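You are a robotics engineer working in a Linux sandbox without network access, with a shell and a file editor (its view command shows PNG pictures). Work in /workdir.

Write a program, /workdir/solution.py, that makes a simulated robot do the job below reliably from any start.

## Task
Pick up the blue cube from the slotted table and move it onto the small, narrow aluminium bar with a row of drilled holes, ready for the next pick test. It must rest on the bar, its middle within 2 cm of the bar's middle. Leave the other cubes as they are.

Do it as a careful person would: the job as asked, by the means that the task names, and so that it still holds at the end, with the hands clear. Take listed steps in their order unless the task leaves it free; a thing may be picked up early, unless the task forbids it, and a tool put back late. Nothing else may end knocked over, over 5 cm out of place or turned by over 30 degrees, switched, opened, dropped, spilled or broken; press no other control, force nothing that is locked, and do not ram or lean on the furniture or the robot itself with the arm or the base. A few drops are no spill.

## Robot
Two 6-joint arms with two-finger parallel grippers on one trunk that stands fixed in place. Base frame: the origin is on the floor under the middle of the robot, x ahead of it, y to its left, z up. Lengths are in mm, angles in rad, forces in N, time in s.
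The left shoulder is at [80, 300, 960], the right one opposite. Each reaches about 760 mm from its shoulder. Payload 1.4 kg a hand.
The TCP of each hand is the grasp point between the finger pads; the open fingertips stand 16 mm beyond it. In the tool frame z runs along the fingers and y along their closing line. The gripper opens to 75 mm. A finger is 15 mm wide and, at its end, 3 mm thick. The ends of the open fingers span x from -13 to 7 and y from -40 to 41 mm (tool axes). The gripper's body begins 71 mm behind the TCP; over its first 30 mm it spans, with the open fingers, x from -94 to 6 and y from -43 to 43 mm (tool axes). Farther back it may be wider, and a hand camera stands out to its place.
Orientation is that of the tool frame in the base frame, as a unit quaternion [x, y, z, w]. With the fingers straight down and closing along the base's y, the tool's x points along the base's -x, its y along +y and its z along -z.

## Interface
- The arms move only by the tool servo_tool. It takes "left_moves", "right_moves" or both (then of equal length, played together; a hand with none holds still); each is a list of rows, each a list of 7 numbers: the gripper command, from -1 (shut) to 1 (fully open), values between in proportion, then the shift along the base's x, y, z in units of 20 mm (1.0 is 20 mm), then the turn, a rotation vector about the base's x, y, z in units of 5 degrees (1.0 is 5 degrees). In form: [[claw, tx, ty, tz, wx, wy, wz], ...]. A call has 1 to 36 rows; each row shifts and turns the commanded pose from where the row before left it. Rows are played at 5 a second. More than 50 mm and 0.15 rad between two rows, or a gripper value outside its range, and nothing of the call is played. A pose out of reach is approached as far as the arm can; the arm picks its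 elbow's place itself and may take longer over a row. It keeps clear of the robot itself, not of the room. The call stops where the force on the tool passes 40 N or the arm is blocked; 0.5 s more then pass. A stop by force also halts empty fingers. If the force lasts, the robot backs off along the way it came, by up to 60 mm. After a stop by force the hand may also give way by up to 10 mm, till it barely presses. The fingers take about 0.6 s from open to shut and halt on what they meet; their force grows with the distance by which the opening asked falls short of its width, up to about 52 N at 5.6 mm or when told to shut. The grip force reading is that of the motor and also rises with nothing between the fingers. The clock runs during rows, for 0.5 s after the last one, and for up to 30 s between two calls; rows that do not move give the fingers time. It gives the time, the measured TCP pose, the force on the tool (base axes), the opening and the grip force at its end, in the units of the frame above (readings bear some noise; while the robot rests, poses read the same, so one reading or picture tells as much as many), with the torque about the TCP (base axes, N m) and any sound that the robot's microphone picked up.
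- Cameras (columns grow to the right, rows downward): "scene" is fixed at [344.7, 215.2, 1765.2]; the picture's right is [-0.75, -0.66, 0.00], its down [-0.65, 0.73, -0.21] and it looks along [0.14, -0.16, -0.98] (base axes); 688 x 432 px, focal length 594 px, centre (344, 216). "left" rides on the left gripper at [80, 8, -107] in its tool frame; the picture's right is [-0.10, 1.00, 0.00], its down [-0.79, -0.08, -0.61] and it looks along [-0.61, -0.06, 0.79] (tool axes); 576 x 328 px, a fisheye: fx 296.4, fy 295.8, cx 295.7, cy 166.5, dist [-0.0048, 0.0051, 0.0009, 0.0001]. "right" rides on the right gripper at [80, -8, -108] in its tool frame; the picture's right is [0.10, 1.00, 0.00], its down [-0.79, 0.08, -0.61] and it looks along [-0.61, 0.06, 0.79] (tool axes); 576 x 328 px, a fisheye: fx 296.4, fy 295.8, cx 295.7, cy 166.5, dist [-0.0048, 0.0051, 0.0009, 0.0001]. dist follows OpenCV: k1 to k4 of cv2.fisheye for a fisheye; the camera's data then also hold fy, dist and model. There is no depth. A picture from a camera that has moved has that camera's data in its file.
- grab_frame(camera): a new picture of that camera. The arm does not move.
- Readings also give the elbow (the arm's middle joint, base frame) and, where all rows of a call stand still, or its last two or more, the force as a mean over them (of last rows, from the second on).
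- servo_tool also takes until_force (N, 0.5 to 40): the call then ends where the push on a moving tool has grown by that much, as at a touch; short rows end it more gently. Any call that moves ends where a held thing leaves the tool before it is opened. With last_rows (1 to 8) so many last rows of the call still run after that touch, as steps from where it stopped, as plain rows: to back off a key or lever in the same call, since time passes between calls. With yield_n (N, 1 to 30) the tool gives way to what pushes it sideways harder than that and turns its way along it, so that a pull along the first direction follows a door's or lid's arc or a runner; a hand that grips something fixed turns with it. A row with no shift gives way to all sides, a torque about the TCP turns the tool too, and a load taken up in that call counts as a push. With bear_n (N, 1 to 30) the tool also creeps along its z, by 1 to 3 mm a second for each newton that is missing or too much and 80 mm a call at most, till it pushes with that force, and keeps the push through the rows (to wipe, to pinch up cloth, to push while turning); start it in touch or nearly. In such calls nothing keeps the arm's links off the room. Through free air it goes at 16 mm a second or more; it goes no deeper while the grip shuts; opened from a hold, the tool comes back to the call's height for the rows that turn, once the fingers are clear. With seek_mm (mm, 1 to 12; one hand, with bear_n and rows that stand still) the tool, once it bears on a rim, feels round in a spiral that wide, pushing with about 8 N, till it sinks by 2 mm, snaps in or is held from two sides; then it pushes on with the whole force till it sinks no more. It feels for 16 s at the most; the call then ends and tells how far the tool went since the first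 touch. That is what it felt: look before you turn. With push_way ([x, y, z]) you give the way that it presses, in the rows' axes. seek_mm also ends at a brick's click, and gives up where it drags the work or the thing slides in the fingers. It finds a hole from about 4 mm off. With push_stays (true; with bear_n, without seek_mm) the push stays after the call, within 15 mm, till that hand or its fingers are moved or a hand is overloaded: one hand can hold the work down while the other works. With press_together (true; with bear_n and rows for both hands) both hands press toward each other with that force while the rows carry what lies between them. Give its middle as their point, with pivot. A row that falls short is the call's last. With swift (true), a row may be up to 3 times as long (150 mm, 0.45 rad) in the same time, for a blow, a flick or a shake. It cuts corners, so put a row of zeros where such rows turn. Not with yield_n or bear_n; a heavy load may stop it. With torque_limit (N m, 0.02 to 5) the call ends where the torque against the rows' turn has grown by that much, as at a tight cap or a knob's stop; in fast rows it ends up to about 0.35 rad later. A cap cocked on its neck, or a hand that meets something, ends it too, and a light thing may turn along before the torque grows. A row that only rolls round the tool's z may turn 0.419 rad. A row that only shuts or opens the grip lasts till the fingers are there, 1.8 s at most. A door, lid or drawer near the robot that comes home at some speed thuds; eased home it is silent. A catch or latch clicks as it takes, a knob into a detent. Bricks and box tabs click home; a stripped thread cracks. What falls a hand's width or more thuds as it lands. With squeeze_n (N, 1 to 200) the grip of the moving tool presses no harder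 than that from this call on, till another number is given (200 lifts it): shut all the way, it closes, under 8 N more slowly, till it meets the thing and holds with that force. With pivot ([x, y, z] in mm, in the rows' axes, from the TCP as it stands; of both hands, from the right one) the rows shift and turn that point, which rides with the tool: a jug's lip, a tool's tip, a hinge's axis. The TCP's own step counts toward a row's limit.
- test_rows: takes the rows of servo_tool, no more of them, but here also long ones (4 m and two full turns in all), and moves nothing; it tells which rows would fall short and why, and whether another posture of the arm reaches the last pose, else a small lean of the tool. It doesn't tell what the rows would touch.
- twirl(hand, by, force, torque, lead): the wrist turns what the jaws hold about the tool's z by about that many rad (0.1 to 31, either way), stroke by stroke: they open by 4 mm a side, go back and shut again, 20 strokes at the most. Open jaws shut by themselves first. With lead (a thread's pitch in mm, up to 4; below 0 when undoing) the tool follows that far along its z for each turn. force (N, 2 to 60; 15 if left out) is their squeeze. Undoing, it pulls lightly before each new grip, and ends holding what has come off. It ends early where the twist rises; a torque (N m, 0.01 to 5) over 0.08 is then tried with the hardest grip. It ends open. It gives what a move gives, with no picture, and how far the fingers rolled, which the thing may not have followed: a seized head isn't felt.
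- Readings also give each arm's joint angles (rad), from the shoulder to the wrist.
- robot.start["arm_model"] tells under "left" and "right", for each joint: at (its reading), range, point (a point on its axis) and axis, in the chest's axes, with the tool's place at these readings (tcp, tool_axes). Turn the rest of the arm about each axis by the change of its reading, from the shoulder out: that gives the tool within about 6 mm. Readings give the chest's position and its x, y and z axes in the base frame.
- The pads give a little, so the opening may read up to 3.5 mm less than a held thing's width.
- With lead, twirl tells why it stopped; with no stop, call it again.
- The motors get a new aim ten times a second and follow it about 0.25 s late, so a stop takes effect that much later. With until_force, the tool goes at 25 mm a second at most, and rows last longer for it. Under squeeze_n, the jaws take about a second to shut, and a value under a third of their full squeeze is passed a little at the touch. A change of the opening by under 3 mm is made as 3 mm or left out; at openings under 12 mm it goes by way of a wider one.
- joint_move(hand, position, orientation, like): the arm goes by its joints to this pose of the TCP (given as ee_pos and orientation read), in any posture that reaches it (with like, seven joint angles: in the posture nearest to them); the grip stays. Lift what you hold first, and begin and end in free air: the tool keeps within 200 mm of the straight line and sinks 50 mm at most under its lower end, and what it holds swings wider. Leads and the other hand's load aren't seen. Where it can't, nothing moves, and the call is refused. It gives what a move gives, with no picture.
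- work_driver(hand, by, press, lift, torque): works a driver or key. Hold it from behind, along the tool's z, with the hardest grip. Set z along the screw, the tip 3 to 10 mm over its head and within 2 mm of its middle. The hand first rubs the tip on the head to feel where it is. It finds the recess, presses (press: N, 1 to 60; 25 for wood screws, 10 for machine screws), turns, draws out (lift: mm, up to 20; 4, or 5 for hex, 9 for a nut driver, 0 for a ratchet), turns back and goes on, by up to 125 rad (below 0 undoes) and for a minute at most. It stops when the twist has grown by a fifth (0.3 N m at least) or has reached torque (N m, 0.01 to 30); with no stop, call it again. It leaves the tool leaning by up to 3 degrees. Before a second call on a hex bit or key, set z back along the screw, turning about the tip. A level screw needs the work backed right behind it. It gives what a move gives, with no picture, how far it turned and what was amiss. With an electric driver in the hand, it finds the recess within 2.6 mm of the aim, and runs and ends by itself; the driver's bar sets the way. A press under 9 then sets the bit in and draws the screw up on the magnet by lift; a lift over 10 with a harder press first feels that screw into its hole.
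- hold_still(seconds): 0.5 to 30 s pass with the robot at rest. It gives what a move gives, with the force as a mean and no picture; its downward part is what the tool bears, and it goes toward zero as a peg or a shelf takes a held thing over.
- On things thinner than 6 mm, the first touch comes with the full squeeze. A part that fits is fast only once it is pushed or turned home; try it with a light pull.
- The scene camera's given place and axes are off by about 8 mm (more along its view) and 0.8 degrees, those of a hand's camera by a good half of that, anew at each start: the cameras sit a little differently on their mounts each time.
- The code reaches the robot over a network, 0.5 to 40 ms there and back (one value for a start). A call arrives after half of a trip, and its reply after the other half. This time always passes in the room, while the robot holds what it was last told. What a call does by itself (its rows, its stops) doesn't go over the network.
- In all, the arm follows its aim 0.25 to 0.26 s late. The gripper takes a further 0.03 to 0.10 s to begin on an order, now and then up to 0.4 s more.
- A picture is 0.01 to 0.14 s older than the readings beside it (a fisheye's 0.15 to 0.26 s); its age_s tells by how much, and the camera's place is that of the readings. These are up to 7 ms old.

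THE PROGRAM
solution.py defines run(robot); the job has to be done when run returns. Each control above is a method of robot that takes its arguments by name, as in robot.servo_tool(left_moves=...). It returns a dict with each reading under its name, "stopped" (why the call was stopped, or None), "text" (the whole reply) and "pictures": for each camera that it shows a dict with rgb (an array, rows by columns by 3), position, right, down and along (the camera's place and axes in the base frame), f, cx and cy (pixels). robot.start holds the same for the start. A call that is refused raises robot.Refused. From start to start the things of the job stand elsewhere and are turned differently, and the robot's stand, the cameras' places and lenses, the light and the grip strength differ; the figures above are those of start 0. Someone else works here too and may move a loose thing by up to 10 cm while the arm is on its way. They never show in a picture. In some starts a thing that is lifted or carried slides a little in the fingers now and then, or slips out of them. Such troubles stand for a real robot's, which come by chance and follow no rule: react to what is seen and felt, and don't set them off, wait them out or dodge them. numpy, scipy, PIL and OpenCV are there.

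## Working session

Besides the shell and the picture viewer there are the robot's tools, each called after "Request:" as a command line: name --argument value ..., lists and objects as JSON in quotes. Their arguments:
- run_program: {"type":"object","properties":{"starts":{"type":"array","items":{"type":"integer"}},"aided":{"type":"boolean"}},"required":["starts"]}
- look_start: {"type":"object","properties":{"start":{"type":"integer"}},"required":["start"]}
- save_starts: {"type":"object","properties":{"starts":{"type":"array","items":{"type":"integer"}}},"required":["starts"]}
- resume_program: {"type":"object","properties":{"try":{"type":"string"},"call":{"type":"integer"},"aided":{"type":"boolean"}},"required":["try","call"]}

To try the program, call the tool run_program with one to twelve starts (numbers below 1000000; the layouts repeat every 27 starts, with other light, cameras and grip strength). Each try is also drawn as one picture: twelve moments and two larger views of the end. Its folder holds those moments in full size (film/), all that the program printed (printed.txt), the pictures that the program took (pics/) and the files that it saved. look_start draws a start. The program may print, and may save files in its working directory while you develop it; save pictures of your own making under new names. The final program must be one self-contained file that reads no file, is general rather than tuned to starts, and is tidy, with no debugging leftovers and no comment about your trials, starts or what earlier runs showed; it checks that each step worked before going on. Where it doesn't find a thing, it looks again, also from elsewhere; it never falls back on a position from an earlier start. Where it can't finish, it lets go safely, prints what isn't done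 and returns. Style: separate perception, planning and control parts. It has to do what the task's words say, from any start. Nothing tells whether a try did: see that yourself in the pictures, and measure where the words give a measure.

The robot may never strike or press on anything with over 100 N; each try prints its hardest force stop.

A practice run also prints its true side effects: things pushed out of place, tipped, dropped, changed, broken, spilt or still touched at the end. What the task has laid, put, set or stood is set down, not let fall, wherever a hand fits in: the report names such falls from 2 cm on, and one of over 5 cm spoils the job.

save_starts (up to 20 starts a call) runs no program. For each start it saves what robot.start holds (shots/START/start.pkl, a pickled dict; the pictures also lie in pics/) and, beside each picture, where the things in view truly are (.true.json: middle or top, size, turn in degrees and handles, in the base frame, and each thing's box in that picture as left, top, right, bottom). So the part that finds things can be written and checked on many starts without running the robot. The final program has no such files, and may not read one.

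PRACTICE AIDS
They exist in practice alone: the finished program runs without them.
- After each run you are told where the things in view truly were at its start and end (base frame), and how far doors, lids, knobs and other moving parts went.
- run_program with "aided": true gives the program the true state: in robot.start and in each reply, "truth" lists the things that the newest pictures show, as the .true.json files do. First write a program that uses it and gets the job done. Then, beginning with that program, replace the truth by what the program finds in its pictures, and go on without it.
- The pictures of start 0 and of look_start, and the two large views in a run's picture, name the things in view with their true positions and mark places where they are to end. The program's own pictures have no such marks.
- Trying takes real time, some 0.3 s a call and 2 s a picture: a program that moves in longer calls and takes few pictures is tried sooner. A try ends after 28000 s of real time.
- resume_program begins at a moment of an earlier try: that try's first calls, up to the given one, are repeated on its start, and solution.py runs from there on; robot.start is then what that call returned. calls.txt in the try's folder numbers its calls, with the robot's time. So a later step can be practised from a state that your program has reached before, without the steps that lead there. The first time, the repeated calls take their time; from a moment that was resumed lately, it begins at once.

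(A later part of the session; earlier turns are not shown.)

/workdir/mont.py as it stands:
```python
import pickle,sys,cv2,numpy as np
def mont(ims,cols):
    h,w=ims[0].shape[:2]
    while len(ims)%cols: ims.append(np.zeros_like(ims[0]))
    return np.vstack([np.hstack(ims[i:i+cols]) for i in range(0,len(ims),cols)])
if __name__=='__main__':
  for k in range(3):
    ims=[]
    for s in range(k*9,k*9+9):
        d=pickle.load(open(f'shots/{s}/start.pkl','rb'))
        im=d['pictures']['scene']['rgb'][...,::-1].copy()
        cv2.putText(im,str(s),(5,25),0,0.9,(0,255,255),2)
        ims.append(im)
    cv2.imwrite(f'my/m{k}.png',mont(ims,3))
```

```bash
cd /workdir; cat src/c_plan.py; cat util.py
```

```text
# ======================================================================================
# Planning
# ======================================================================================

TILTS = np.radians([5, 15, 20, 25, 30, 35, 40, 44, 48, 51, 54, 57])
EASY_TILT = math.radians(25)
PLANNED_SLACK, LEAST_SLACK = 12.0, 4.0  # spare reach asked of a plan, and of a move
RELAY_COST = 45.0


class Arm:
    """An arm's reach, and how its true tool pose differs from the one that its motors report."""

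    def __init__(self, name, model, chest):
        self.name = name
        joints, axes = chest + np.array(model["point"]), np.array(model["axis"])
        tool = Pose(chest + model["tcp"], np.array(model["tool_axes"]).T)
        wrist = joints[6] + axes[6] * ((joints[5] - joints[6]) @ axes[6])
        self.base = np.array([*joints[0, :2], joints[1, 2]])
        self._wrist = tool.inverse().apply(wrist)
        self._links = np.linalg.norm(np.diff([self.base, *joints[[1, 3, 4]], wrist], axis=0), axis=1)
        self._senses = np.sign([axes[0, 2], axes[1, 1], axes[3, 1], axes[4, 1], axes[5, 0], axes[6, 2]])
        self._travel = np.delete(np.array(model["range"]).T - model["at"], 2, axis=1)
        self._rest = self._posture(tool)[0]
        self._twist = np.zeros(3)  # turns with the arm about its base
        self._rise = 0.0

    def _posture(self, tool):
        """Joint angles, up to fixed offsets, and how much farther the elbow could stretch."""
        offset, upper, fore, hand = self._links
        x, y, z = tool.apply(self._wrist) - self.base
        bearing = math.atan2(y, x)
        ahead = math.cos(bearing) * tool.axes[0] + math.sin(bearing) * tool.axes[1]
        aside = math.cos(bearing) * tool.axes[1] - math.sin(bearing) * tool.axes[0]
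        pitch = math.atan2(-ahead[2], -tool.axes[2, 2])
        swing, roll = math.atan2(aside[2], math.hypot(*aside[:2])), math.atan2(-aside[0], aside[1])
        out, up = math.hypot(x, y) - offset + hand * math.sin(pitch), z + hand * math.cos(pitch)
        span = math.hypot(out, up)
        elbow = math.acos(max(-1.0, min(1.0, (span ** 2 - upper ** 2 - fore ** 2) / (2 * upper * fore))))
        shoulder = -math.atan2(up, out) - math.atan2(fore * math.sin(elbow), upper + fore * math.cos(elbow))
        return np.array([bearing, shoulder, elbow, pitch - shoulder - elbow, swing, roll]), upper + fore - span

    def bearing(self, point):
        return math.atan2(point[1] - self.base[1], point[0] - self.base[0])

    def _correction(self, point):
        bearing, (x, y, z) = self.bearing(point), self._twist
        return turn([x * math.cos(bearing) - y * math.sin(bearing), x * math.sin(bearing) + y * math.cos(bearing), z])

    def learn(self, reported, true):
        self._twist = turn(-UP * self.bearing(true.position)) @ turn_between(reported.axes, true.axes)
        self._rise = true.position[2] - reported.position[2]

    def as_true(self, tool):
        return Pose(tool.position + UP * self._rise, self._correction(tool.position) @ tool.axes)

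    def as_reported(self, tool):
        return Pose(tool.position - UP * self._rise, self._correction(tool.position).T @ tool.axes)

    def slack(self, tool):
        """Spare reach at a true tool pose; 0.01 rad to a joint's stop counts as 1 mm."""
        angles, stretch = self._posture(self.as_reported(tool))
        moved = self._senses * wrap(angles - self._rest)
        return min(stretch, 100 * min((moved - self._travel[0]).min(), (self._travel[1] - moved).min()))


@dataclass(frozen=True)
class Choice:
    cost: float
    pose: Pose
    arm: Arm


def cheapest(choices):
    return min((choice for choice in choices if choice and choice.cost < math.inf),
               key=lambda choice: choice.cost, default=None)


def grasp_on_cube(tilt):
    """The tool's pose in the cube's frame, its fingers tilted forward from straight down."""
    axes = turn([0, -tilt, 0]) @ np.diag([-1.0, 1.0, -1.0])
    rise = CAMERA_RADIUS + 14 - CUBE / 2 - (axes @ CAMERA_PLACE)[2]
    return Pose(np.array([np.interp(tilt, (0.6, 0.9), (0, -6)), 0, np.clip(rise, 2, 12)]), axes)


GRASPS = [(tilt, grasp_on_cube(tilt)) for tilt in TILTS]


def backed_off(tool, distance):
    return tool.shifted(-tool.axes[:, 2] * distance)


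def hovering(tool, rise=70.0):
    """Raised and drawn back, so that the hand camera keeps the tool's place in view."""
    back = -unit(tool.axes[:, 2] - 0.2 * tool.axes[:, 0])
    return tool.shifted(rise * np.array([*back[:2] / max(back[2], 0.6), 1.0]))


def pose_cost(arm, tool, table, slack_needed):
    """How awkward it is to take or leave the cube with the tool there; infinite if it can't be done."""
    slack = arm.slack(tool.shifted(UP * CARRY_HEIGHT))
    camera = tool.apply(CAMERA_PLACE)
    headroom = camera[2] - CAMERA_RADIUS - table.z
    if slack < slack_needed or headroom < 8 or min(arm.slack(tool), arm.slack(hovering(tool))) < LEAST_SLACK:
        return math.inf
    camera_crowded = table.height_near(camera, 50) > headroom - 8
    fingers_crowded = table.height_near(tool.apply([FINGERTIP, FINGERTIP * [1, -1, 1]]), 25) > BAR_HEIGHT
    return 200 / slack + 150 * camera_crowded + 60 * fingers_crowded


def plan_set_down(arm, grasp, bar, table, slack_needed):
    """The best pose of the cube on the bar, square with it where the reach allows."""
    bearing = arm.bearing(bar.position)
    choices = []
    for skew in np.radians(np.arange(0, 360, 10)):
        aside = abs(wrap(bar.heading + skew - bearing))
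        if aside < 1.0:
            cube = Pose.upright(bar.position + UP * CUBE / 2, bar.heading + skew)
            cost = pose_cost(arm, cube @ grasp, table, slack_needed) + 8 * abs(wrap(skew, np.pi / 2)) + 2 * aside
            choices.append(Choice(cost, cube, arm))
    return cheapest(choices)


def delivery_costs(arms, bar, table, otherwise):
    """For each arm and tilt, what it takes to get a cube so held onto the bar."""
    costs = {}
    for arm, (tilt, grasp) in product(arms, GRASPS):
        set_down = plan_set_down(arm, grasp, bar, table, LEAST_SLACK + 2)
        costs[arm, tilt] = min(set_down.cost, otherwise) if set_down else otherwise
    return costs


def plan_grasp(arms, cube, table, onward_costs):
    """The best arm and tool pose for taking the cube, given what each hold costs from there on."""
    choices = []
    for arm, quarter in product(arms, range(4)):
        side = cube @ Pose.upright(np.zeros(3), quarter * np.pi / 2)
        aside = abs(wrap(side.heading - arm.bearing(cube.position)))
        for tilt, grasp in GRASPS:
            if aside < 1.7 and onward_costs[arm, tilt] < math.inf:
                tool = side @ grasp
                cost = pose_cost(arm, tool, table, LEAST_SLACK) + 120 * (tilt - EASY_TILT) ** 2 + 5 * aside
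                choices.append(Choice(cost + onward_costs[arm, tilt], tool, arm))
    return cheapest(choices)


def free_spots(table, around, radius):
    """Places for the cube's middle on the clear table, well inside its edges."""
    steps = np.arange(-radius, radius + 1, 50)
    spots = (np.array([around[0] + x, around[1] + y, table.z + CUBE / 2]) for x, y in product(steps, steps))
    return [spot for spot in spots if table.inset(spot) > 40 and not table.height_near(spot, 85)]


def table_set_downs(arm, grasp, table, around, radius):
    for spot, aside in product(free_spots(table, around, radius), np.radians([-30, -15, 0, 15, 30])):
        cube = Pose.upright(spot, arm.bearing(spot) + aside)
        cost = pose_cost(arm, cube @ grasp, table, PLANNED_SLACK) + 0.03 * level_distance(spot, around)
        if cost < math.inf:
            yield Choice(cost, cube, arm)


def plan_relay(arm, grasp, cube, arms, bar, table):
    """A pose on the table from which the cube can be taken anew and brought to the bar."""
    onward_costs = delivery_costs(arms, bar, table, math.inf)
    choices = []
    for choice in table_set_downs(arm, grasp, table, cube.position, 400):
        onward = plan_grasp(arms, choice.pose, table, onward_costs)
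        choices.append(onward and replace(choice, cost=choice.cost + onward.cost))
    return cheapest(choices)


def at_height(cube, table, height):
    """The cube with its underside that high over the table."""
    return cube.shifted(UP * (table.z + height + CUBE / 2 - cube.position[2]))


def plan_carry(start, end, grasp, table):
    """Tool poses that raise the cube just clear of all on its way and then take it over the end pose."""
    height, swing = CARRY_HEIGHT, wrap(end.heading - start.heading)
    for part in np.linspace(0, 1, 15):
        cube = Pose.upright(start.position + part * (end.position - start.position), start.heading + part * swing)
        camera = (at_height(cube, table, 0) @ grasp).apply(CAMERA_PLACE)
        headroom = camera[2] - CAMERA_RADIUS - table.z
        height = max(height, table.height_near(cube.position, 60) + 12, table.height_near(camera, 50) + 12 - headroom)
    return [at_height(cube, table, height) @ grasp for cube in (start, end)]


def plan_bar_views(arm, lens, grasp, placed, bar, table):
    """Poses of the held cube near the bar, first those where the hand camera sees its holes best.

    lens is a view of the hand camera, in the tool frame.
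    """
    holes = np.vstack([hole_places(bar) + [x, y, 0] for x, y in product((-12, 0, 12), repeat=2)])
    ranked = []
    for ahead, aside in product(range(-40, 61, 20), range(-80, 81, 20)):
        cube = at_height(placed.shifted(placed.axes @ [ahead, aside, 0]), table, CARRY_HEIGHT)
        tool = cube @ grasp
        if arm.slack(tool) < LEAST_SLACK or table.height_near(cube.position, 60) > FIXTURE_HEIGHT:
            continue
        targets = tool.inverse().apply(holes)
        sight = np.linspace(lens.camera.position, targets, 50)
        through_cube = np.abs(grasp.apply(sight)).max(axis=-1) < CUBE / 2 + 3
        through_fingers = np.all(np.abs(sight - [0, 0, -40]) < [15, 50, 58], axis=-1)
        seen = lens.contains(lens.project(targets), 15) & ~(through_cube | through_fingers).any(axis=0)
        risk = 0.02 * max(0.0, 15 - table.inset(cube.position)) + 0.2 * (table.height_near(cube.position, 50) > BAR_HEIGHT)
        ranked.append((seen.mean() - 0.002 * math.hypot(ahead, aside) - risk, cube))
    views = []
    for _, cube in sorted(ranked, key=lambda entry: -entry[0]):
        if all(level_distance(cube.position, other.position) > 35 for other in views):
            views.append(cube)
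    return views[:3]


def posture(arm, outward, distance, z, tilt):
    """A tool pose with the arm swung outward by that angle."""
    frame = Pose.upright([*arm.base[:2], z], outward * np.sign(arm.base[1]))
    return frame @ Pose(np.array([distance, 0.0, 0.0]), grasp_on_cube(tilt).axes)


def parking_pose(arm):
    return posture(arm, 0.45, 270, arm.base[2] + 40, 0.1)


def lookout_poses(arm, table):
    return [posture(arm, outward, 400, table.z + 125, 0.2) for outward in (0.15, -0.35, -0.85)]


import pickle,json,numpy as np,cv2,os
from mont import mont
def load(s):
    d=pickle.load(open(f'shots/{s}/start.pkl','rb'))
    t={x['name']:x for x in json.load(open(f'shots/{s}/pics/000_scene.true.json'))['things']}
    return d,t
def starts(): return sorted(int(x) for x in os.listdir('shots'))
def proj(p,P):
    R=np.array([p['right'],p['down'],p['along']]); q=(np.asarray(P,float)-np.array(p['position']))@R.T
    if p.get('model')=='fisheye':
        r=np.hypot(q[...,0],q[...,1]); th=np.arctan2(r,q[...,2]); k=p['dist']
        td=th*(1+k[0]*th**2+k[1]*th**4+k[2]*th**6+k[3]*th**8); s=td/np.maximum(r,1e-9)
        return np.stack([p['cx']+p['f']*q[...,0]*s,p['cy']+p['fy']*q[...,1]*s],-1)
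    return np.stack([p['cx']+p['f']*q[...,0]/q[...,2],p['cy']+p['f']*q[...,1]/q[...,2]],-1)
def crop(p,c,yaw,z,w,h,res):
    u,v=np.meshgrid(np.arange(-w,w,res),np.arange(h,-h,-res)); a=np.radians(yaw)
    P=np.stack([c[0]+u*np.cos(a)-v*np.sin(a),c[1]+u*np.sin(a)+v*np.cos(a),u*0+z],-1)
    m=proj(p,P).astype(np.float32)
    return cv2.remap(p['rgb'],m[...,0],m[...,1],cv2.INTER_CUBIC)[...,::-1].copy()
```

Request:
run_program --starts '[0,1,2,3,4,5]' --aided true

```text
start 0: the program ran to its end; ended at 49 s after 35 calls; force stops 0; side effects: none; picture: runs/004_start0/film.png
truly, at the start (base frame, mm): blue cube middle [531.0, 14.0, 875.0], turned 177.0 degrees; drilled aluminium bar middle [605.0, 235.0, 856.0], turned -166.0 degrees; red cube middle [752.0, -174.0, 875.0], turned 68.0 degrees; white cube middle [827.0, -323.0, 875.0], turned 65.0 degrees
truly, at the end (base frame, mm): blue cube middle [606.0, 234.0, 887.0], turned -165.0 degrees; drilled aluminium bar middle [605.0, 235.0, 856.0], turned -166.0 degrees
Done: the blue cube rests on the bar, 2 mm from its middle.

start 1: the program ran to its end; ended at 268 s after 198 calls; force stops 0; side effects: none; picture: runs/004_start1/film.png
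truly, at the start (base frame, mm): blue cube middle [487.0, -149.0, 875.0], turned -35.0 degrees; drilled aluminium bar middle [395.0, 21.0, 856.0], turned 147.0 degrees; red cube middle [702.0, -224.0, 875.0], turned 68.0 degrees; white cube middle [777.0, -373.0, 875.0], turned 65.0 degrees
truly, at the end (base frame, mm): blue cube middle [394.0, 22.0, 887.0], turned -33.0 degrees; drilled aluminium bar middle [395.0, 21.0, 856.0], turned 147.0 degrees
Done: the blue cube rests on the bar, 1 mm from its middle.

start 2: the program ran to its end; ended at 151 s after 119 calls; force stops 0; side effects: none; picture: runs/004_start2/film.png
truly, at the start (base frame, mm): blue cube middle [588.0, 51.0, 875.0], turned 129.0 degrees; drilled aluminium bar middle [452.0, 95.0, 856.0], turned 141.0 degrees; red cube middle [752.0, -174.0, 875.0], turned 68.0 degrees; white cube middle [827.0, -323.0, 875.0], turned 65.0 degrees
truly, at the end (base frame, mm): blue cube middle [454.0, 96.0, 887.0], turned 140.0 degrees; drilled aluminium bar middle [452.0, 95.0, 856.0], turned 141.0 degrees
Setback: the bar isn't where it was.
Done: the blue cube rests on the bar, 4 mm from its middle.

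start 3: the program ran to its end; ended at 42 s after 33 calls; force stops 0; side effects: none; picture: runs/004_start3/film.png
truly, at the start (base frame, mm): blue cube middle [531.0, -198.0, 875.0], turned -97.0 degrees; drilled aluminium bar middle [487.0, -32.0, 856.0], turned -80.0 degrees; red cube middle [802.0, -224.0, 875.0], turned 68.0 degrees
truly, at the end (base frame, mm): blue cube middle [488.0, -31.0, 887.0], turned -80.0 degrees; drilled aluminium bar middle [487.0, -32.0, 856.0], turned -80.0 degrees
Done: the blue cube rests on the bar, 1 mm from its middle.

start 4: the program ran to its end; ended at 282 s after 200 calls; force stops 0; side effects: none; picture: runs/004_start4/film.png
truly, at the start (base frame, mm): blue cube middle [518.0, -61.0, 875.0], turned 110.0 degrees; drilled aluminium bar middle [513.0, 240.0, 856.0], turned 58.0 degrees; red cube middle [752.0, -174.0, 875.0], turned 68.0 degrees; white cube middle [827.0, -323.0, 875.0], turned 65.0 degrees
truly, at the end (base frame, mm): blue cube middle [512.0, 243.0, 887.0], turned 149.0 degrees; drilled aluminium bar middle [513.0, 240.0, 856.0], turned 59.0 degrees
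Done: the blue cube rests on the bar, 3 mm from its middle.

start 5: the program ran to its end; ended at 292 s after 193 calls; force stops 0; side effects: none; picture: runs/004_start5/film.png
truly, at the start (base frame, mm): blue cube middle [553.0, -185.0, 875.0], turned 86.0 degrees; drilled aluminium bar middle [453.0, 64.0, 856.0], turned 48.0 degrees; red cube middle [702.0, -124.0, 875.0], turned 68.0 degrees; white cube middle [777.0, -273.0, 875.0], turned 65.0 degrees
truly, at the end (base frame, mm): blue cube middle [456.0, 66.0, 887.0], turned 138.0 degrees; drilled aluminium bar middle [453.0, 64.0, 856.0], turned 48.0 degrees
Setback: the hand camera doesn't show the cube on the table where it was.
Setback: the hand camera doesn't show the cube on the table where it was.
Not done: the blue cube isn't known to rest on the bar; it lies 576 mm from the bar's middle.
```

```bash
cd /workdir; cat runs/004_start0/trace.txt | cut -c1-260; echo; head -90 runs/004_start1/trace.txt | cut -c1-260
```

```text
1 2.2 l clear_hands/park/move aim [381.7 301.5 964.5] err [-1.1  0.6 -6.1] tilt 1 slack 22 F [-0.4, -0.1, -1.8] 74.9  
2 4.1 l clear_hands/park/move aim [ 302.9  417.4 1000.1] err [ 3.7 -0.  -2.8] tilt 6 slack 23 F [3.4, 0.3, -0.6] 74.9  
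3 6.1 r clear_hands/park/move aim [ 381.4 -300.9  964.1] err [-1.6 -0.2 -7.3] tilt 0 slack 22 F [-0.6, 0.0, -2.4] 74.9  
4 8.2 r clear_hands/park/move aim [ 302.9 -417.4 1000.1] err [ 1.5 -2.2  0.6] tilt 6 slack 23 F [-0.6, -0.3, -1.0] 74.9  
    5 fit_slots scene (array([-0.7,  0.8, -0.3]), 923.7, 6.5)
    5 find_bar scene [608.7 231.9 853.5] 13 lean 0.0 true [605.0, 235.0, 856.0] -166.0 tilt 0 ERR [ 3.7 -3.1 -2.5] -0.7 0.4s
    5 find_cube scene [531.9  11.7 866.5] -3 lean 0.0 true [531.0, 14.0, 875.0] 177.0 tilt 0 ERR [ 0.9 -2.3 -8.5] 0.1 0.1s
6 13.5 l pick/move aim [442.9  16.3 953.5] err [-2.2  4.1  0.6] tilt 35 slack 77 F [-2.1, 3.3, 0.2] 74.9  
    7 fit_slots left (array([-2.3,  4.5,  0.8]), 155.0, -5.4)
    7 measure_resting_cube left [531.4   2.8 865.5] -4 lean 0.0 true [531.0, 14.0, 875.0] 177.0 tilt 0 ERR [  0.4 -11.2  -9.5] -1.0 0.1s
8 15.7 l pick/close_in/move aim [496.9   5.2 931.3] err [-3.2  0.4  0.3] tilt 35 slack 64 F [-4.3, 3.6, 0.2] 74.9  
    9 fit_slots left (array([ 0. , -0.1, -0.6]), 121.2, -1.7)
    9 measure_resting_cube left [531.9   5.2 865.2] -5 lean 0.0 true [531.0, 14.0, 875.0] 177.0 tilt 0 ERR [ 0.9 -8.8 -9.8] -1.5 0.1s
10 17.0 l pick/close_in/move aim [504.2   7.4 922.6] err [-2.6 -0.5  2.1] tilt 35 slack 63 F [-5.2, 3.6, -1.2] 74.9  
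11 19.0 l pick/close_in/move aim [531.7   5.2 886.3] err [-1.  -0.2  2.2] tilt 35 slack 55 F [0.3, -2.8, 0.7] 74.9  
12 19.9 l pick/close_in/nudge aim [531.7   5.2 881.1] err [ 1.6 -2.2  6.5] tilt 35 slack 56 F [-0.1, -1.3, 0.9] 74.9  
13 20.9 l pick/close_in/nudge aim [530.    7.4 876.9] err [ 1.3 -1.2  2. ] tilt 35 slack 60 F [1.1, -1.9, 1.0] 74.9  
14 21.8 l pick/close_in/nudge aim [530.    7.4 881.3] err [ 0.5 -1.  -2.7] tilt 35 slack 59 F [-1.1, 1.1, 0.4] 74.9  
15 22.7 l pick/close_in/nudge aim [531.2   6.3 886. ] err [ 1.3 -1.  -0.3] tilt 35 slack 56 F [-4.3, 3.0, -0.5] 74.9  
    16 fit_slots left (array([ 0.1,  0. , -0. ]), 73.7, -0.7)
    16 measure_resting_cube left [530.5   5.7 866.2] -4 lean 0.0 true [531.0, 14.0, 875.0] 177.0 tilt 0 ERR [-0.5 -8.3 -8.8] -1.4 0.1s
17 24.5 l pick/set_grip aim [531.2   6.3 886. ] err [ 0.2 -0.3  0.4] tilt 35 slack 56 F [-2.9, 2.1, -0.2] 49.3  
18 26.5 l pick/move aim [531.4   6.  920.7] err [-0.6  0.8 -8.8] tilt 35 slack 43 F [-2.3, 0.5, -2.5] 49.3  
    19 fit_slots left (array([-0. ,  0.1,  0.1]), 102.4, -0.2)
    19 measure_held_cube left [528.7   6.9 892.1] -4 lean 1.1 true [529.0, 15.0, 901.0] 177.0 tilt 1 ERR [-0.3 -8.1 -8.9] -1.5 0.1s
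20 27.5 l deliver/line_up/carry/move aim [530.3   6.8 919.8] err [ 0.4  0.  -0.5] tilt 34 slack 40 F [-3.0, 3.3, -1.3] 49.3  
21 33.0 l deliver/line_up/carry/move aim [591.7 310.1 919.8] err [ 0.  -3.3 -1.5] tilt 35 slack 75 F [-6.1, 0.5, -2.1] 49.3  
    22 fit_slots left (array([-0.2,  0.2, -0.2]), 109.6, 3.1)
    22 measure_held_cube left [589.5 305.9 900.7] 13 lean 0.6 true [589.0, 308.0, 909.0] -166.0 tilt 1 ERR [ 0.5 -2.1 -8.3] -1.0 0.1s
    22 find_bar left [603.7 232.2 853.5] 13 lean 0.0 true [605.0, 235.0, 856.0] -166.0 tilt 0 ERR [-1.3 -2.8 -2.5] -0.6 0.4s
23 35.9 l deliver/line_up/carry/move aim [605.3 232.7 917.2] err [ 0.2 -1.   0.3] tilt 35 slack 57 F [-4.8, 2.0, -1.1] 49.3  
    24 fit_slots left (array([-0. , -0.2,  0.2]), 107.2, -1.6)
    24 measure_held_cube left [602.9 230.7 899.4] 13 lean 0.7 true [603.0, 238.0, 908.0] -166.0 tilt 0 ERR [-0.1 -7.3 -8.6] -1.0 0.1s
    24 find_bar left [603.9 227.5 853.5] 13 lean 0.0 true [605.0, 235.0, 856.0] -166.0 tilt 0 ERR [-1.1 -7.5 -2.5] -0.6 0.0s
25 37.5 l deliver/set_down/move aim [605.7 228.3 908.2] err [0.9 0.4 2.6] tilt 35 slack 59 F [6.3, -1.3, 2.3] 49.3  
    26 fit_slots left (array([ 0., -0.,  0.]), 102.2, 2.8)
    26 measure_held_cube left [604.1 227.7 895. ] 13 lean 0.1 true [604.0, 234.0, 901.0] -165.0 tilt 0 ERR [ 0.1 -6.3 -6. ] -1.6 0.1s
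27 38.5 l deliver/set_down/lower_onto_support aim [605.6 228.2 903.2] err [ 2.3 -0.   4.9] tilt 35 slack 61 F [0.6, -0.8, 1.2] 49.3  
28 39.2 l deliver/set_down/lower_onto_support aim [605.6 228.2 898.2] err [2.2 0.2 4.7] tilt 35 slack 63 F [0.4, -0.5, 1.1] 49.3  
29 40.0 l deliver/set_down/lower_onto_support aim [604.3 228.1 893.2] err [2.5 0.4 4.1] tilt 35 slack 66 F [1.5, -0.3, 1.7] 49.3  
30 40.7 l deliver/set_down/lower_onto_support aim [603.6 227.9 890.2] err [3.4 0.6 6.4] tilt 35 slack 67 F [5.6, -0.9, 3.2] 49.3  
31 41.5 l deliver/set_down/lower_onto_support aim [603.6 227.9 887.2] err [5.  0.6 9.5] tilt 35 slack 68 F [5.6, -1.4, 5.5] 49.3  
32 42.8 l deliver/set_down/let_go/set_grip aim [603.6 227.9 887.2] err [3.3 0.9 6. ] tilt 35 slack 68 F [0.8, 0.2, 1.4] 74.9  
33 45.1 l clear_hands/park/move aim [533.  211.2 964.1] err [ 5.1  1.  -4.4] tilt 36 slack 89 F [5.6, -1.5, 1.4] 74.9  
34 48.5 l clear_hands/park/move aim [ 302.9  417.4 1012.7] err [ 0.5  0.7 -7. ] tilt 6 slack 21 F [-0.7, -0.9, -2.4] 74.9  
    35 fit_slots scene (array([-0.7,  0.8, -0.3]), 923.6, 6.4)
    35 find_bar scene None true [605.0, 235.0, 856.0] -166.0 tilt 0 0.4s
    35 find_bar scene [608.3 231.4 853.6] 13 lean 0.0 true [605.0, 235.0, 856.0] -166.0 tilt 0 ERR [ 3.3 -3.6 -2.4] -0.5 0.0s
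    35 find_cube scene [613.1 230.8 866.6] 13 lean 0.0 true [606.0, 234.0, 887.0] -165.0 tilt 0 ERR [  7.1  -3.2 -20.4] -1.6 0.1s
    35 find_cube scene [609.6 230.5 878.6] 13 lean 0.0 true [606.0, 234.0, 887.0] -165.0 tilt 0 ERR [ 3.6 -3.5 -8.4] -1.9 0.1s

1 2.1 l clear_hands/park/move aim [381.9 298.1 964.9] err [-1.9 -0.2 -5.9] tilt 1 slack 22 F [-1.9, -0.4, -3.0] 75.0  
2 4.0 l clear_hands/park/move aim [303.  417.3 999.9] err [ 2.9  0.5 -1.7] tilt 6 slack 23 F [5.7, 2.2, 1.2] 75.0  
3 6.0 r clear_hands/park/move aim [ 382.  -300.1  964.4] err [-1.5  0.7 -6.1] tilt 0 slack 22 F [-0.8, -0.8, -2.7] 75.0  
4 7.9 r clear_hands/park/move aim [ 303.  -417.5  999.9] err [ 0.3  0.  -2.7] tilt 6 slack 23 F [2.5, -1.4, 2.3] 75.0  
    5 fit_slots scene (array([-0. , -0.7,  1.7]), 928.1, -5.1)
    5 find_bar scene [386.9  15.3 865.1] 148 lean 0.0 true [395.0, 21.0, 856.0] 147.0 tilt 0 ERR [-8.1 -5.7  9.1] 0.6 0.4s
    5 find_cube scene [ 480.  -155.   878.1] -34 lean 0.0 true [487.0, -149.0, 875.0] -35.0 tilt 0 ERR [-7.  -6.   3.1] 0.9 0.1s
6 12.4 r pick/move aim [ 445.  -206.8  965.1] err [-3.5 -2.4  0.5] tilt 25 slack 55 F [-4.6, -1.5, -1.6] 75.0  
    7 fit_slots right (array([-0.6,  5.6, -2. ]), 180.9, 4.6)
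    7 measure_resting_cube right [ 490.3 -141.8  875.6] -35 lean 0.0 true [487.0, -149.0, 875.0] -35.0 tilt 0 ERR [3.3 7.2 0.6] -0.0 0.1s
8 14.8 r pick/close_in/move aim [ 475.8 -162.6  934.4] err [-0.1 -0.6  4.9] tilt 25 slack 79 F [-0.3, -0.9, 1.3] 75.0  
    9 fit_slots right (array([0.2, 0.1, 0.1]), 143.6, -2.7)
    9 measure_resting_cube right [ 489.8 -141.   876.6] -35 lean 0.0 true [487.0, -149.0, 875.0] -35.0 tilt 0 ERR [2.8 8.  1.6] 0.0 0.1s
10 16.0 r pick/close_in/move aim [ 478.2 -157.6  927. ] err [ 0.5 -0.9  6.2] tilt 25 slack 82 F [-0.9, -1.3, 1.1] 75.0  
11 17.9 r pick/close_in/move aim [ 489.8 -141.   886.5] err [0.5 0.4 6.7] tilt 25 slack 95 F [-0.1, -0.1, 1.3] 75.0  
12 19.0 r pick/close_in/nudge aim [ 489.8 -141.   876.8] err [0.8 0.7 6.5] tilt 25 slack 98 F [-0.9, -0.1, 2.1] 75.0  
    13 fit_slots right (array([ 0., -0., -0.]), 87.4, -0.2)
    13 measure_resting_cube right [ 489.6 -140.4  877.2] -35 lean 0.0 true [487.0, -149.0, 875.0] -35.0 tilt 0 ERR [2.6 8.6 2.2] 0.2 0.1s
14 20.6 r pick/set_grip aim [ 489.8 -141.   876.8] err [0.8 0.8 6.1] tilt 25 slack 98 F [1.8, -1.2, 3.3] 49.1  
15 22.7 r pick/move aim [ 490.6 -140.2  917.7] err [ -3.3  -1.  -11. ] tilt 26 slack 85 F [0.7, 0.4, -2.6] 49.1  
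    16 fit_slots right (array([ 0.,  0., -0.]), 112.1, -0.8)
    16 measure_held_cube right [ 486.8 -142.   900.2] 55 lean 1.7 true [484.0, -151.0, 898.0] -35.0 tilt 1 ERR [2.8 9.  2.2] 0.2 0.1s
17 23.6 r deliver/line_up/carry/move aim [ 487.1 -141.   918.9] err [-3.4 -1.  -8.3] tilt 25 slack 82 F [1.4, 0.2, -1.8] 49.1  
18 27.4 r deliver/line_up/carry/move aim [397.9  33.2 918.9] err [-3.6 -2.8 -0. ] tilt 26 slack 94 F [-2.4, -2.6, -1.1] 49.1  
    19 fit_slots right (array([ 0.3, -0.4,  0.1]), 120.3, -1.9)
    19 measure_held_cube right [394.   29.6 911.7] 58 lean 0.4 true [396.0, 13.0, 909.0] -33.0 tilt 0 ERR [-2.  16.6  2.7] 1.0 0.1s
    19 find_bar right [219.6 118.  865.1] 0 lean 0.0 true [395.0, 21.0, 856.0] 147.0 tilt 0 ERR [-175.4   97.     9.1] 33.0 0.4s
20 31.1 r deliver/line_up/carry/move aim [299.3 138.9 919.6] err [-1.6 -2.9  0.3] tilt 27 slack 74 F [-2.9, -4.9, -1.5] 49.1  
    21 fit_slots right (array([-0.7,  0. ,  0. ]), 120.8, 0.5)
    21 measure_held_cube right [297.8 135.  911.7] 90 lean 0.4 true [305.0, 113.0, 909.0] -1.0 tilt 0 ERR [-7.2 22.   2.7] 0.6 0.1s
    21 find_bar right [357.2 687.9 865.1] 90 lean 0.0 true [395.0, 21.0, 856.0] 147.0 tilt 0 ERR [-37.8 666.9   9.1] 33.0 0.3s
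22 35.1 r deliver/carry/move aim [448.   86.1 920.6] err [-5.1  0.5  2.3] tilt 26 slack 37 F [-5.8, -5.1, -2.4] 49.1  
    23 fit_slots right (array([0.5, 0. , 0.2]), 122.8, -0.3)
    23 measure_held_cube right [442.6  85.8 912.7] 60 lean 3.4 true [443.0, 71.0, 910.0] -30.0 tilt 3 ERR [-0.4 14.8  2.7] 0.5 0.1s
24 36.9 r deliver/set_down/move aim [448.1  86.1 900.5] err [-3.5 -0.2  3.7] tilt 23 slack 31 F [-3.2, -2.4, -0.3] 49.1  
25 37.8 r deliver/set_down/nudge aim [451.6  86.1 900.5] err [-3.7  0.6  0.8] tilt 23 slack 29 F [-4.9, -5.6, -2.2] 49.1  
    26 fit_slots right (array([-0.1, -0.1, -0.2]), 108.9, 0.9)
    26 measure_held_cube right [447.3  85.5 892.2] 60 lean 0.3 true [448.0, 70.0, 890.0] -30.0 tilt 1 ERR [-0.7 15.5  2.2] -0.2 0.1s
27 38.7 r deliver/set_down/lower_onto_support aim [452.   85.9 895.5] err [-2.9  1.4  5.4] tilt 23 slack 31 F [0.4, 1.6, 1.7] 49.1  
28 39.4 r deliver/set_down/lower_onto_support aim [452.   85.9 890.5] err [-3.3  1.1  4.7] tilt 23 slack 32 F [3.0, 4.1, 1.9] 49.1  
29 40.1 r deliver/set_down/lower_onto_support aim [451.6  85.4 887.5] err [-4.   0.7  2.2] tilt 23 slack 34 F [1.5, 1.3, 0.6] 49.1  
30 40.9 r deliver/set_down/lower_onto_support aim [451.6  85.4 884.5] err [-4.   0.7  2.9] tilt 23 slack 35 F [1.4, 1.6, 1.0] 49.1  
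31 41.6 r deliver/set_down/lower_onto_support aim [451.6  85.4 881.5] err [-2.9  1.8  5.8] tilt 23 slack 36 F [3.2, 2.5, 2.5] 49.1  
32 42.3 r deliver/set_down/lower_onto_support aim [451.6  85.4 878.5] err [-2.7  1.9  8.5] tilt 23 slack 37 F [4.6, 4.1, 5.9] 49.1  
33 43.6 r deliver/set_down/let_go/set_grip aim [451.6  85.4 878.5] err [-2.8  1.9  7. ] tilt 23 slack 37 F [3.4, 3.0, 2.1] 75.0  
34 46.1 r clear_hands/park/move aim [419.2  36.8 969.4] err [-1.3  2.8 -5.1] tilt 24 slack 51 F [4.7, 6.0, 1.7] 75.0  
35 50.6 r clear_hands/park/move aim [ 303.  -417.5 1006.2] err [-2.   1.2 -1.4] tilt 6 slack 29 F [-3.2, 2.4, -3.0] 75.0  
    36 fit_slots scene (array([-0. , -0.6,  1.7]), 928.7, -4.5)
    36 find_bar scene [386.4  15.7 864.5] 148 lean 0.0 true [395.0, 21.0, 856.0] 147.0 tilt 0 ERR [-8.6 -5.3  8.5] 0.6 0.3s
    36 find_cube scene [439.3  65.5 877.5] -29 lean 0.0 true [448.0, 71.0, 875.0] -30.0 tilt 0 ERR [-8.7 -5.5  2.5] 0.8 0.1s
37 55.0 l pick/move aim [384.8  96.  964.5] err [-5.8  2.6  0.9] tilt 25 slack 71 F [-2.9, 2.9, -0.4] 75.0  
    38 fit_slots left (array([-0.1,  2.5,  1.4]), 183.2, 2.2)
    38 measure_resting_cube left [449.8  63.  875.9] -30 lean 0.0 true [448.0, 71.0, 875.0] -30.0 tilt 0 ERR [ 1.8 -8.   0.9] 0.0 0.1s
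39 57.2 l pick/close_in/move aim [427.9  75.7 934.4] err [-5.6  1.6  1.3] tilt 25 slack 83 F [-3.3, 1.9, -1.2] 75.0  
    40 fit_slots left (array([ 0. ,  0. , -0.3]), 148.9, 0.7)
    40 measure_resting_cube left [450.8  63.8 876.2] -30 lean 0.0 true [448.0, 71.0, 875.0] -30.0 tilt 0 ERR [ 2.8 -7.2  1.2] 0.0 0.1s
41 58.5 l pick/close_in/move aim [433.2  73.9 923.2] err [-3.6 -0.2  3.5] tilt 25 slack 87 F [-1.9, 0.5, -0.3] 75.0  
42 60.4 l pick/close_in/move aim [450.8  63.8 882.7] err [-3.4 -0.4  3.7] tilt 25 slack 98 F [-1.8, 1.0, 0.5] 75.0  
43 61.5 l pick/close_in/nudge aim [454.2  63.8 876. ] err [-3.4  0.5  3.5] tilt 25 slack 100 F [-4.3, 1.6, 1.2] 75.0  
    44 fit_slots left (array([-0. , -0. , -0.1]), 91.3, -0.3)
    44 measure_resting_cube left [450.3  63.2 877. ] -30 lean 0.0 true [448.0, 71.0, 875.0] -30.0 tilt 0 ERR [ 2.3 -7.8  2. ] -0.3 0.1s
45 63.2 l pick/set_grip aim [454.2  63.8 876. ] err [-3.1  0.7  3.6] tilt 25 slack 100 F [-2.3, 2.0, -0.7] 49.1  
46 65.1 l pick/move aim [451.1  64.5 914.1] err [ -3.5   1.8 -10.6] tilt 25 slack 87 F [-0.1, 0.3, -3.1] 49.1  
    47 fit_slots left (array([-0. ,  0. ,  0.1]), 117.2, -1.0)
    47 measure_held_cube left [446.8  65.6 898.3] -30 lean 0.6 true [446.0, 74.0, 897.0] -30.0 tilt 1 ERR [ 0.8 -8.4  1.3] -0.2 0.2s
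48 66.2 l deliver/line_up/carry/move aim [447.1  66.2 916.9] err [-3.2  1.6 -8.5] tilt 24 slack 83 F [0.5, 1.2, -2.8] 49.1  
49 67.5 l deliver/line_up/carry/move aim [429.6  83.8 916.9] err [-1.9  0.4 -5.7] tilt 23 slack 85 F [3.9, -3.5, 1.0] 49.1  
    50 fit_slots left (array([ 0.1, -0. ,  0.1]), 128.8, 1.0)
    50 measure_held_cube left [426.8  83.5 906.5] -32 lean 1.1 true [425.0, 91.0, 905.0] -32.0 tilt 1 ERR [ 1.8 -7.5  1.5] -0.1 0.1s
    50 find_bar left [396.   14.3 864.5] 148 lean 0.0 true [395.0, 21.0, 856.0] 147.0 tilt 0 ERR [ 1.  -6.7  8.5] 0.6 0.4s
51 70.2 l deliver/line_up/carry/move aim [396.3  14.8 915.9] err [-1.4  1.5 -0.1] tilt 23 slack 83 F [-4.5, 5.2, -1.3] 49.1  
    52 fit_slots left (array([ 0.1, -0.1,  0.1]), 130.3, -1.2)
    52 measure_held_cube left [394.4  15.4 909.9] -33 lean 0.0 true [395.0, 27.0, 909.0] -32.0 tilt 0 ERR [ -0.6 -11.6   0.9] -0.7 0.1s
    52 find_bar left [393.8  11.  864.5] 148 lean 0.0 true [395.0, 21.0, 856.0] 147.0 tilt 0 ERR [ -1.2 -10.    8.5] 0.6 0.0s
53 71.6 l deliver/set_down/move aim [393.8  11.8 907.3] err [-0.   0.5  4.8] tilt 23 slack 86 F [1.1, -0.3, 1.6] 49.1  
    54 fit_slots left (array([-0. , -0.1,  0. ]), 126.2, 0.2)
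    54 measure_held_cube left [393.2  11.3 906.7] -33 lean 0.3 true [394.0, 23.0, 905.0] -32.0 tilt 1 ERR [ -0.8 -11.7   1.7] -0.7 0.1s
55 72.5 l deliver/set_down/lower_onto_support aim [394.2  11.6 902.3] err [-1.4  1.   3.1] tilt 23 slack 88 F [1.4, -0.2, 1.5] 49.1  
56 73.2 l deliver/set_down/lower_onto_support aim [394.9  11.1 897.3] err [-1.3  0.6  4.2] tilt 23 slack 90 F [-0.3, 0.9, 1.1] 49.1  
57 74.0 l deliver/set_down/lower_onto_support aim [395.1  11.1 894.3] err [-1.1  0.5  3.5] tilt 23 slack 91 F [2.8, -2.2, 0.8] 49.1  
58 74.7 l deliver/set_down/lower_onto_support aim [395.1  11.1 891.3] err [-1.5  0.8  3.7] tilt 23 slack 92 F [1.1, 0.3, 1.0] 49.1  
59 75.4 l deliver/set_down/lower_onto_support aim [395.1  11.1 888.3] err [-1.3  0.6  5.6] tilt 23 slack 93 F [0.0, 0.1, 3.9] 49.1  
60 76.1 l deliver/set_down/lower_onto_support aim [395.1  11.1 885.3] err [-1.4  0.5  8.5] tilt 23 slack 94 F [2.3, -1.0, 5.7] 49.1  
61 77.4 l deliver/set_down/let_go/set_grip aim [395.1  11.1 885.3] err [-1.6  0.7  5.2] tilt 23 slack 94 F [0.9, 0.2, 1.0] 75.0  
62 79.7 l clear_hands/park/move aim [349.7  39.7 965.2] err [ 1.4 -0.2 -3.9] tilt 24 slack 72 F [2.1, -1.3, 0.0] 75.0  
63 83.7 l clear_hands/park/move aim [ 303.   417.3 1002.6] err [ 1.  -0.9 -0.7] tilt 6 slack 25 F [-0.9, -1.3, -0.5] 75.0  
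    64 fit_slots scene (array([-0. , -0.6,  1.7]), 928.5, -4.7)
    64 find_bar scene [ 312.6 -602.1  864.7] 88 lean 0.0 true [395.0, 21.0, 856.0] 147.0 tilt 0 ERR [ -82.4 -623.1    8.7] 31.5 0.4s
    64 find_cube scene [388.   15.6 877.7] -31 lean 0.0 true [394.0, 22.0, 887.0] -32.0 tilt 0 ERR [-6.  -6.4 -9.3] 0.9 0.1s
65 88.5 r pick/move aim [361.4 -28.4 956. ] err [-2.6 -2.2  1.5] tilt 25 slack 84 F [-2.9, -2.8, -0.9] 75.0  
```

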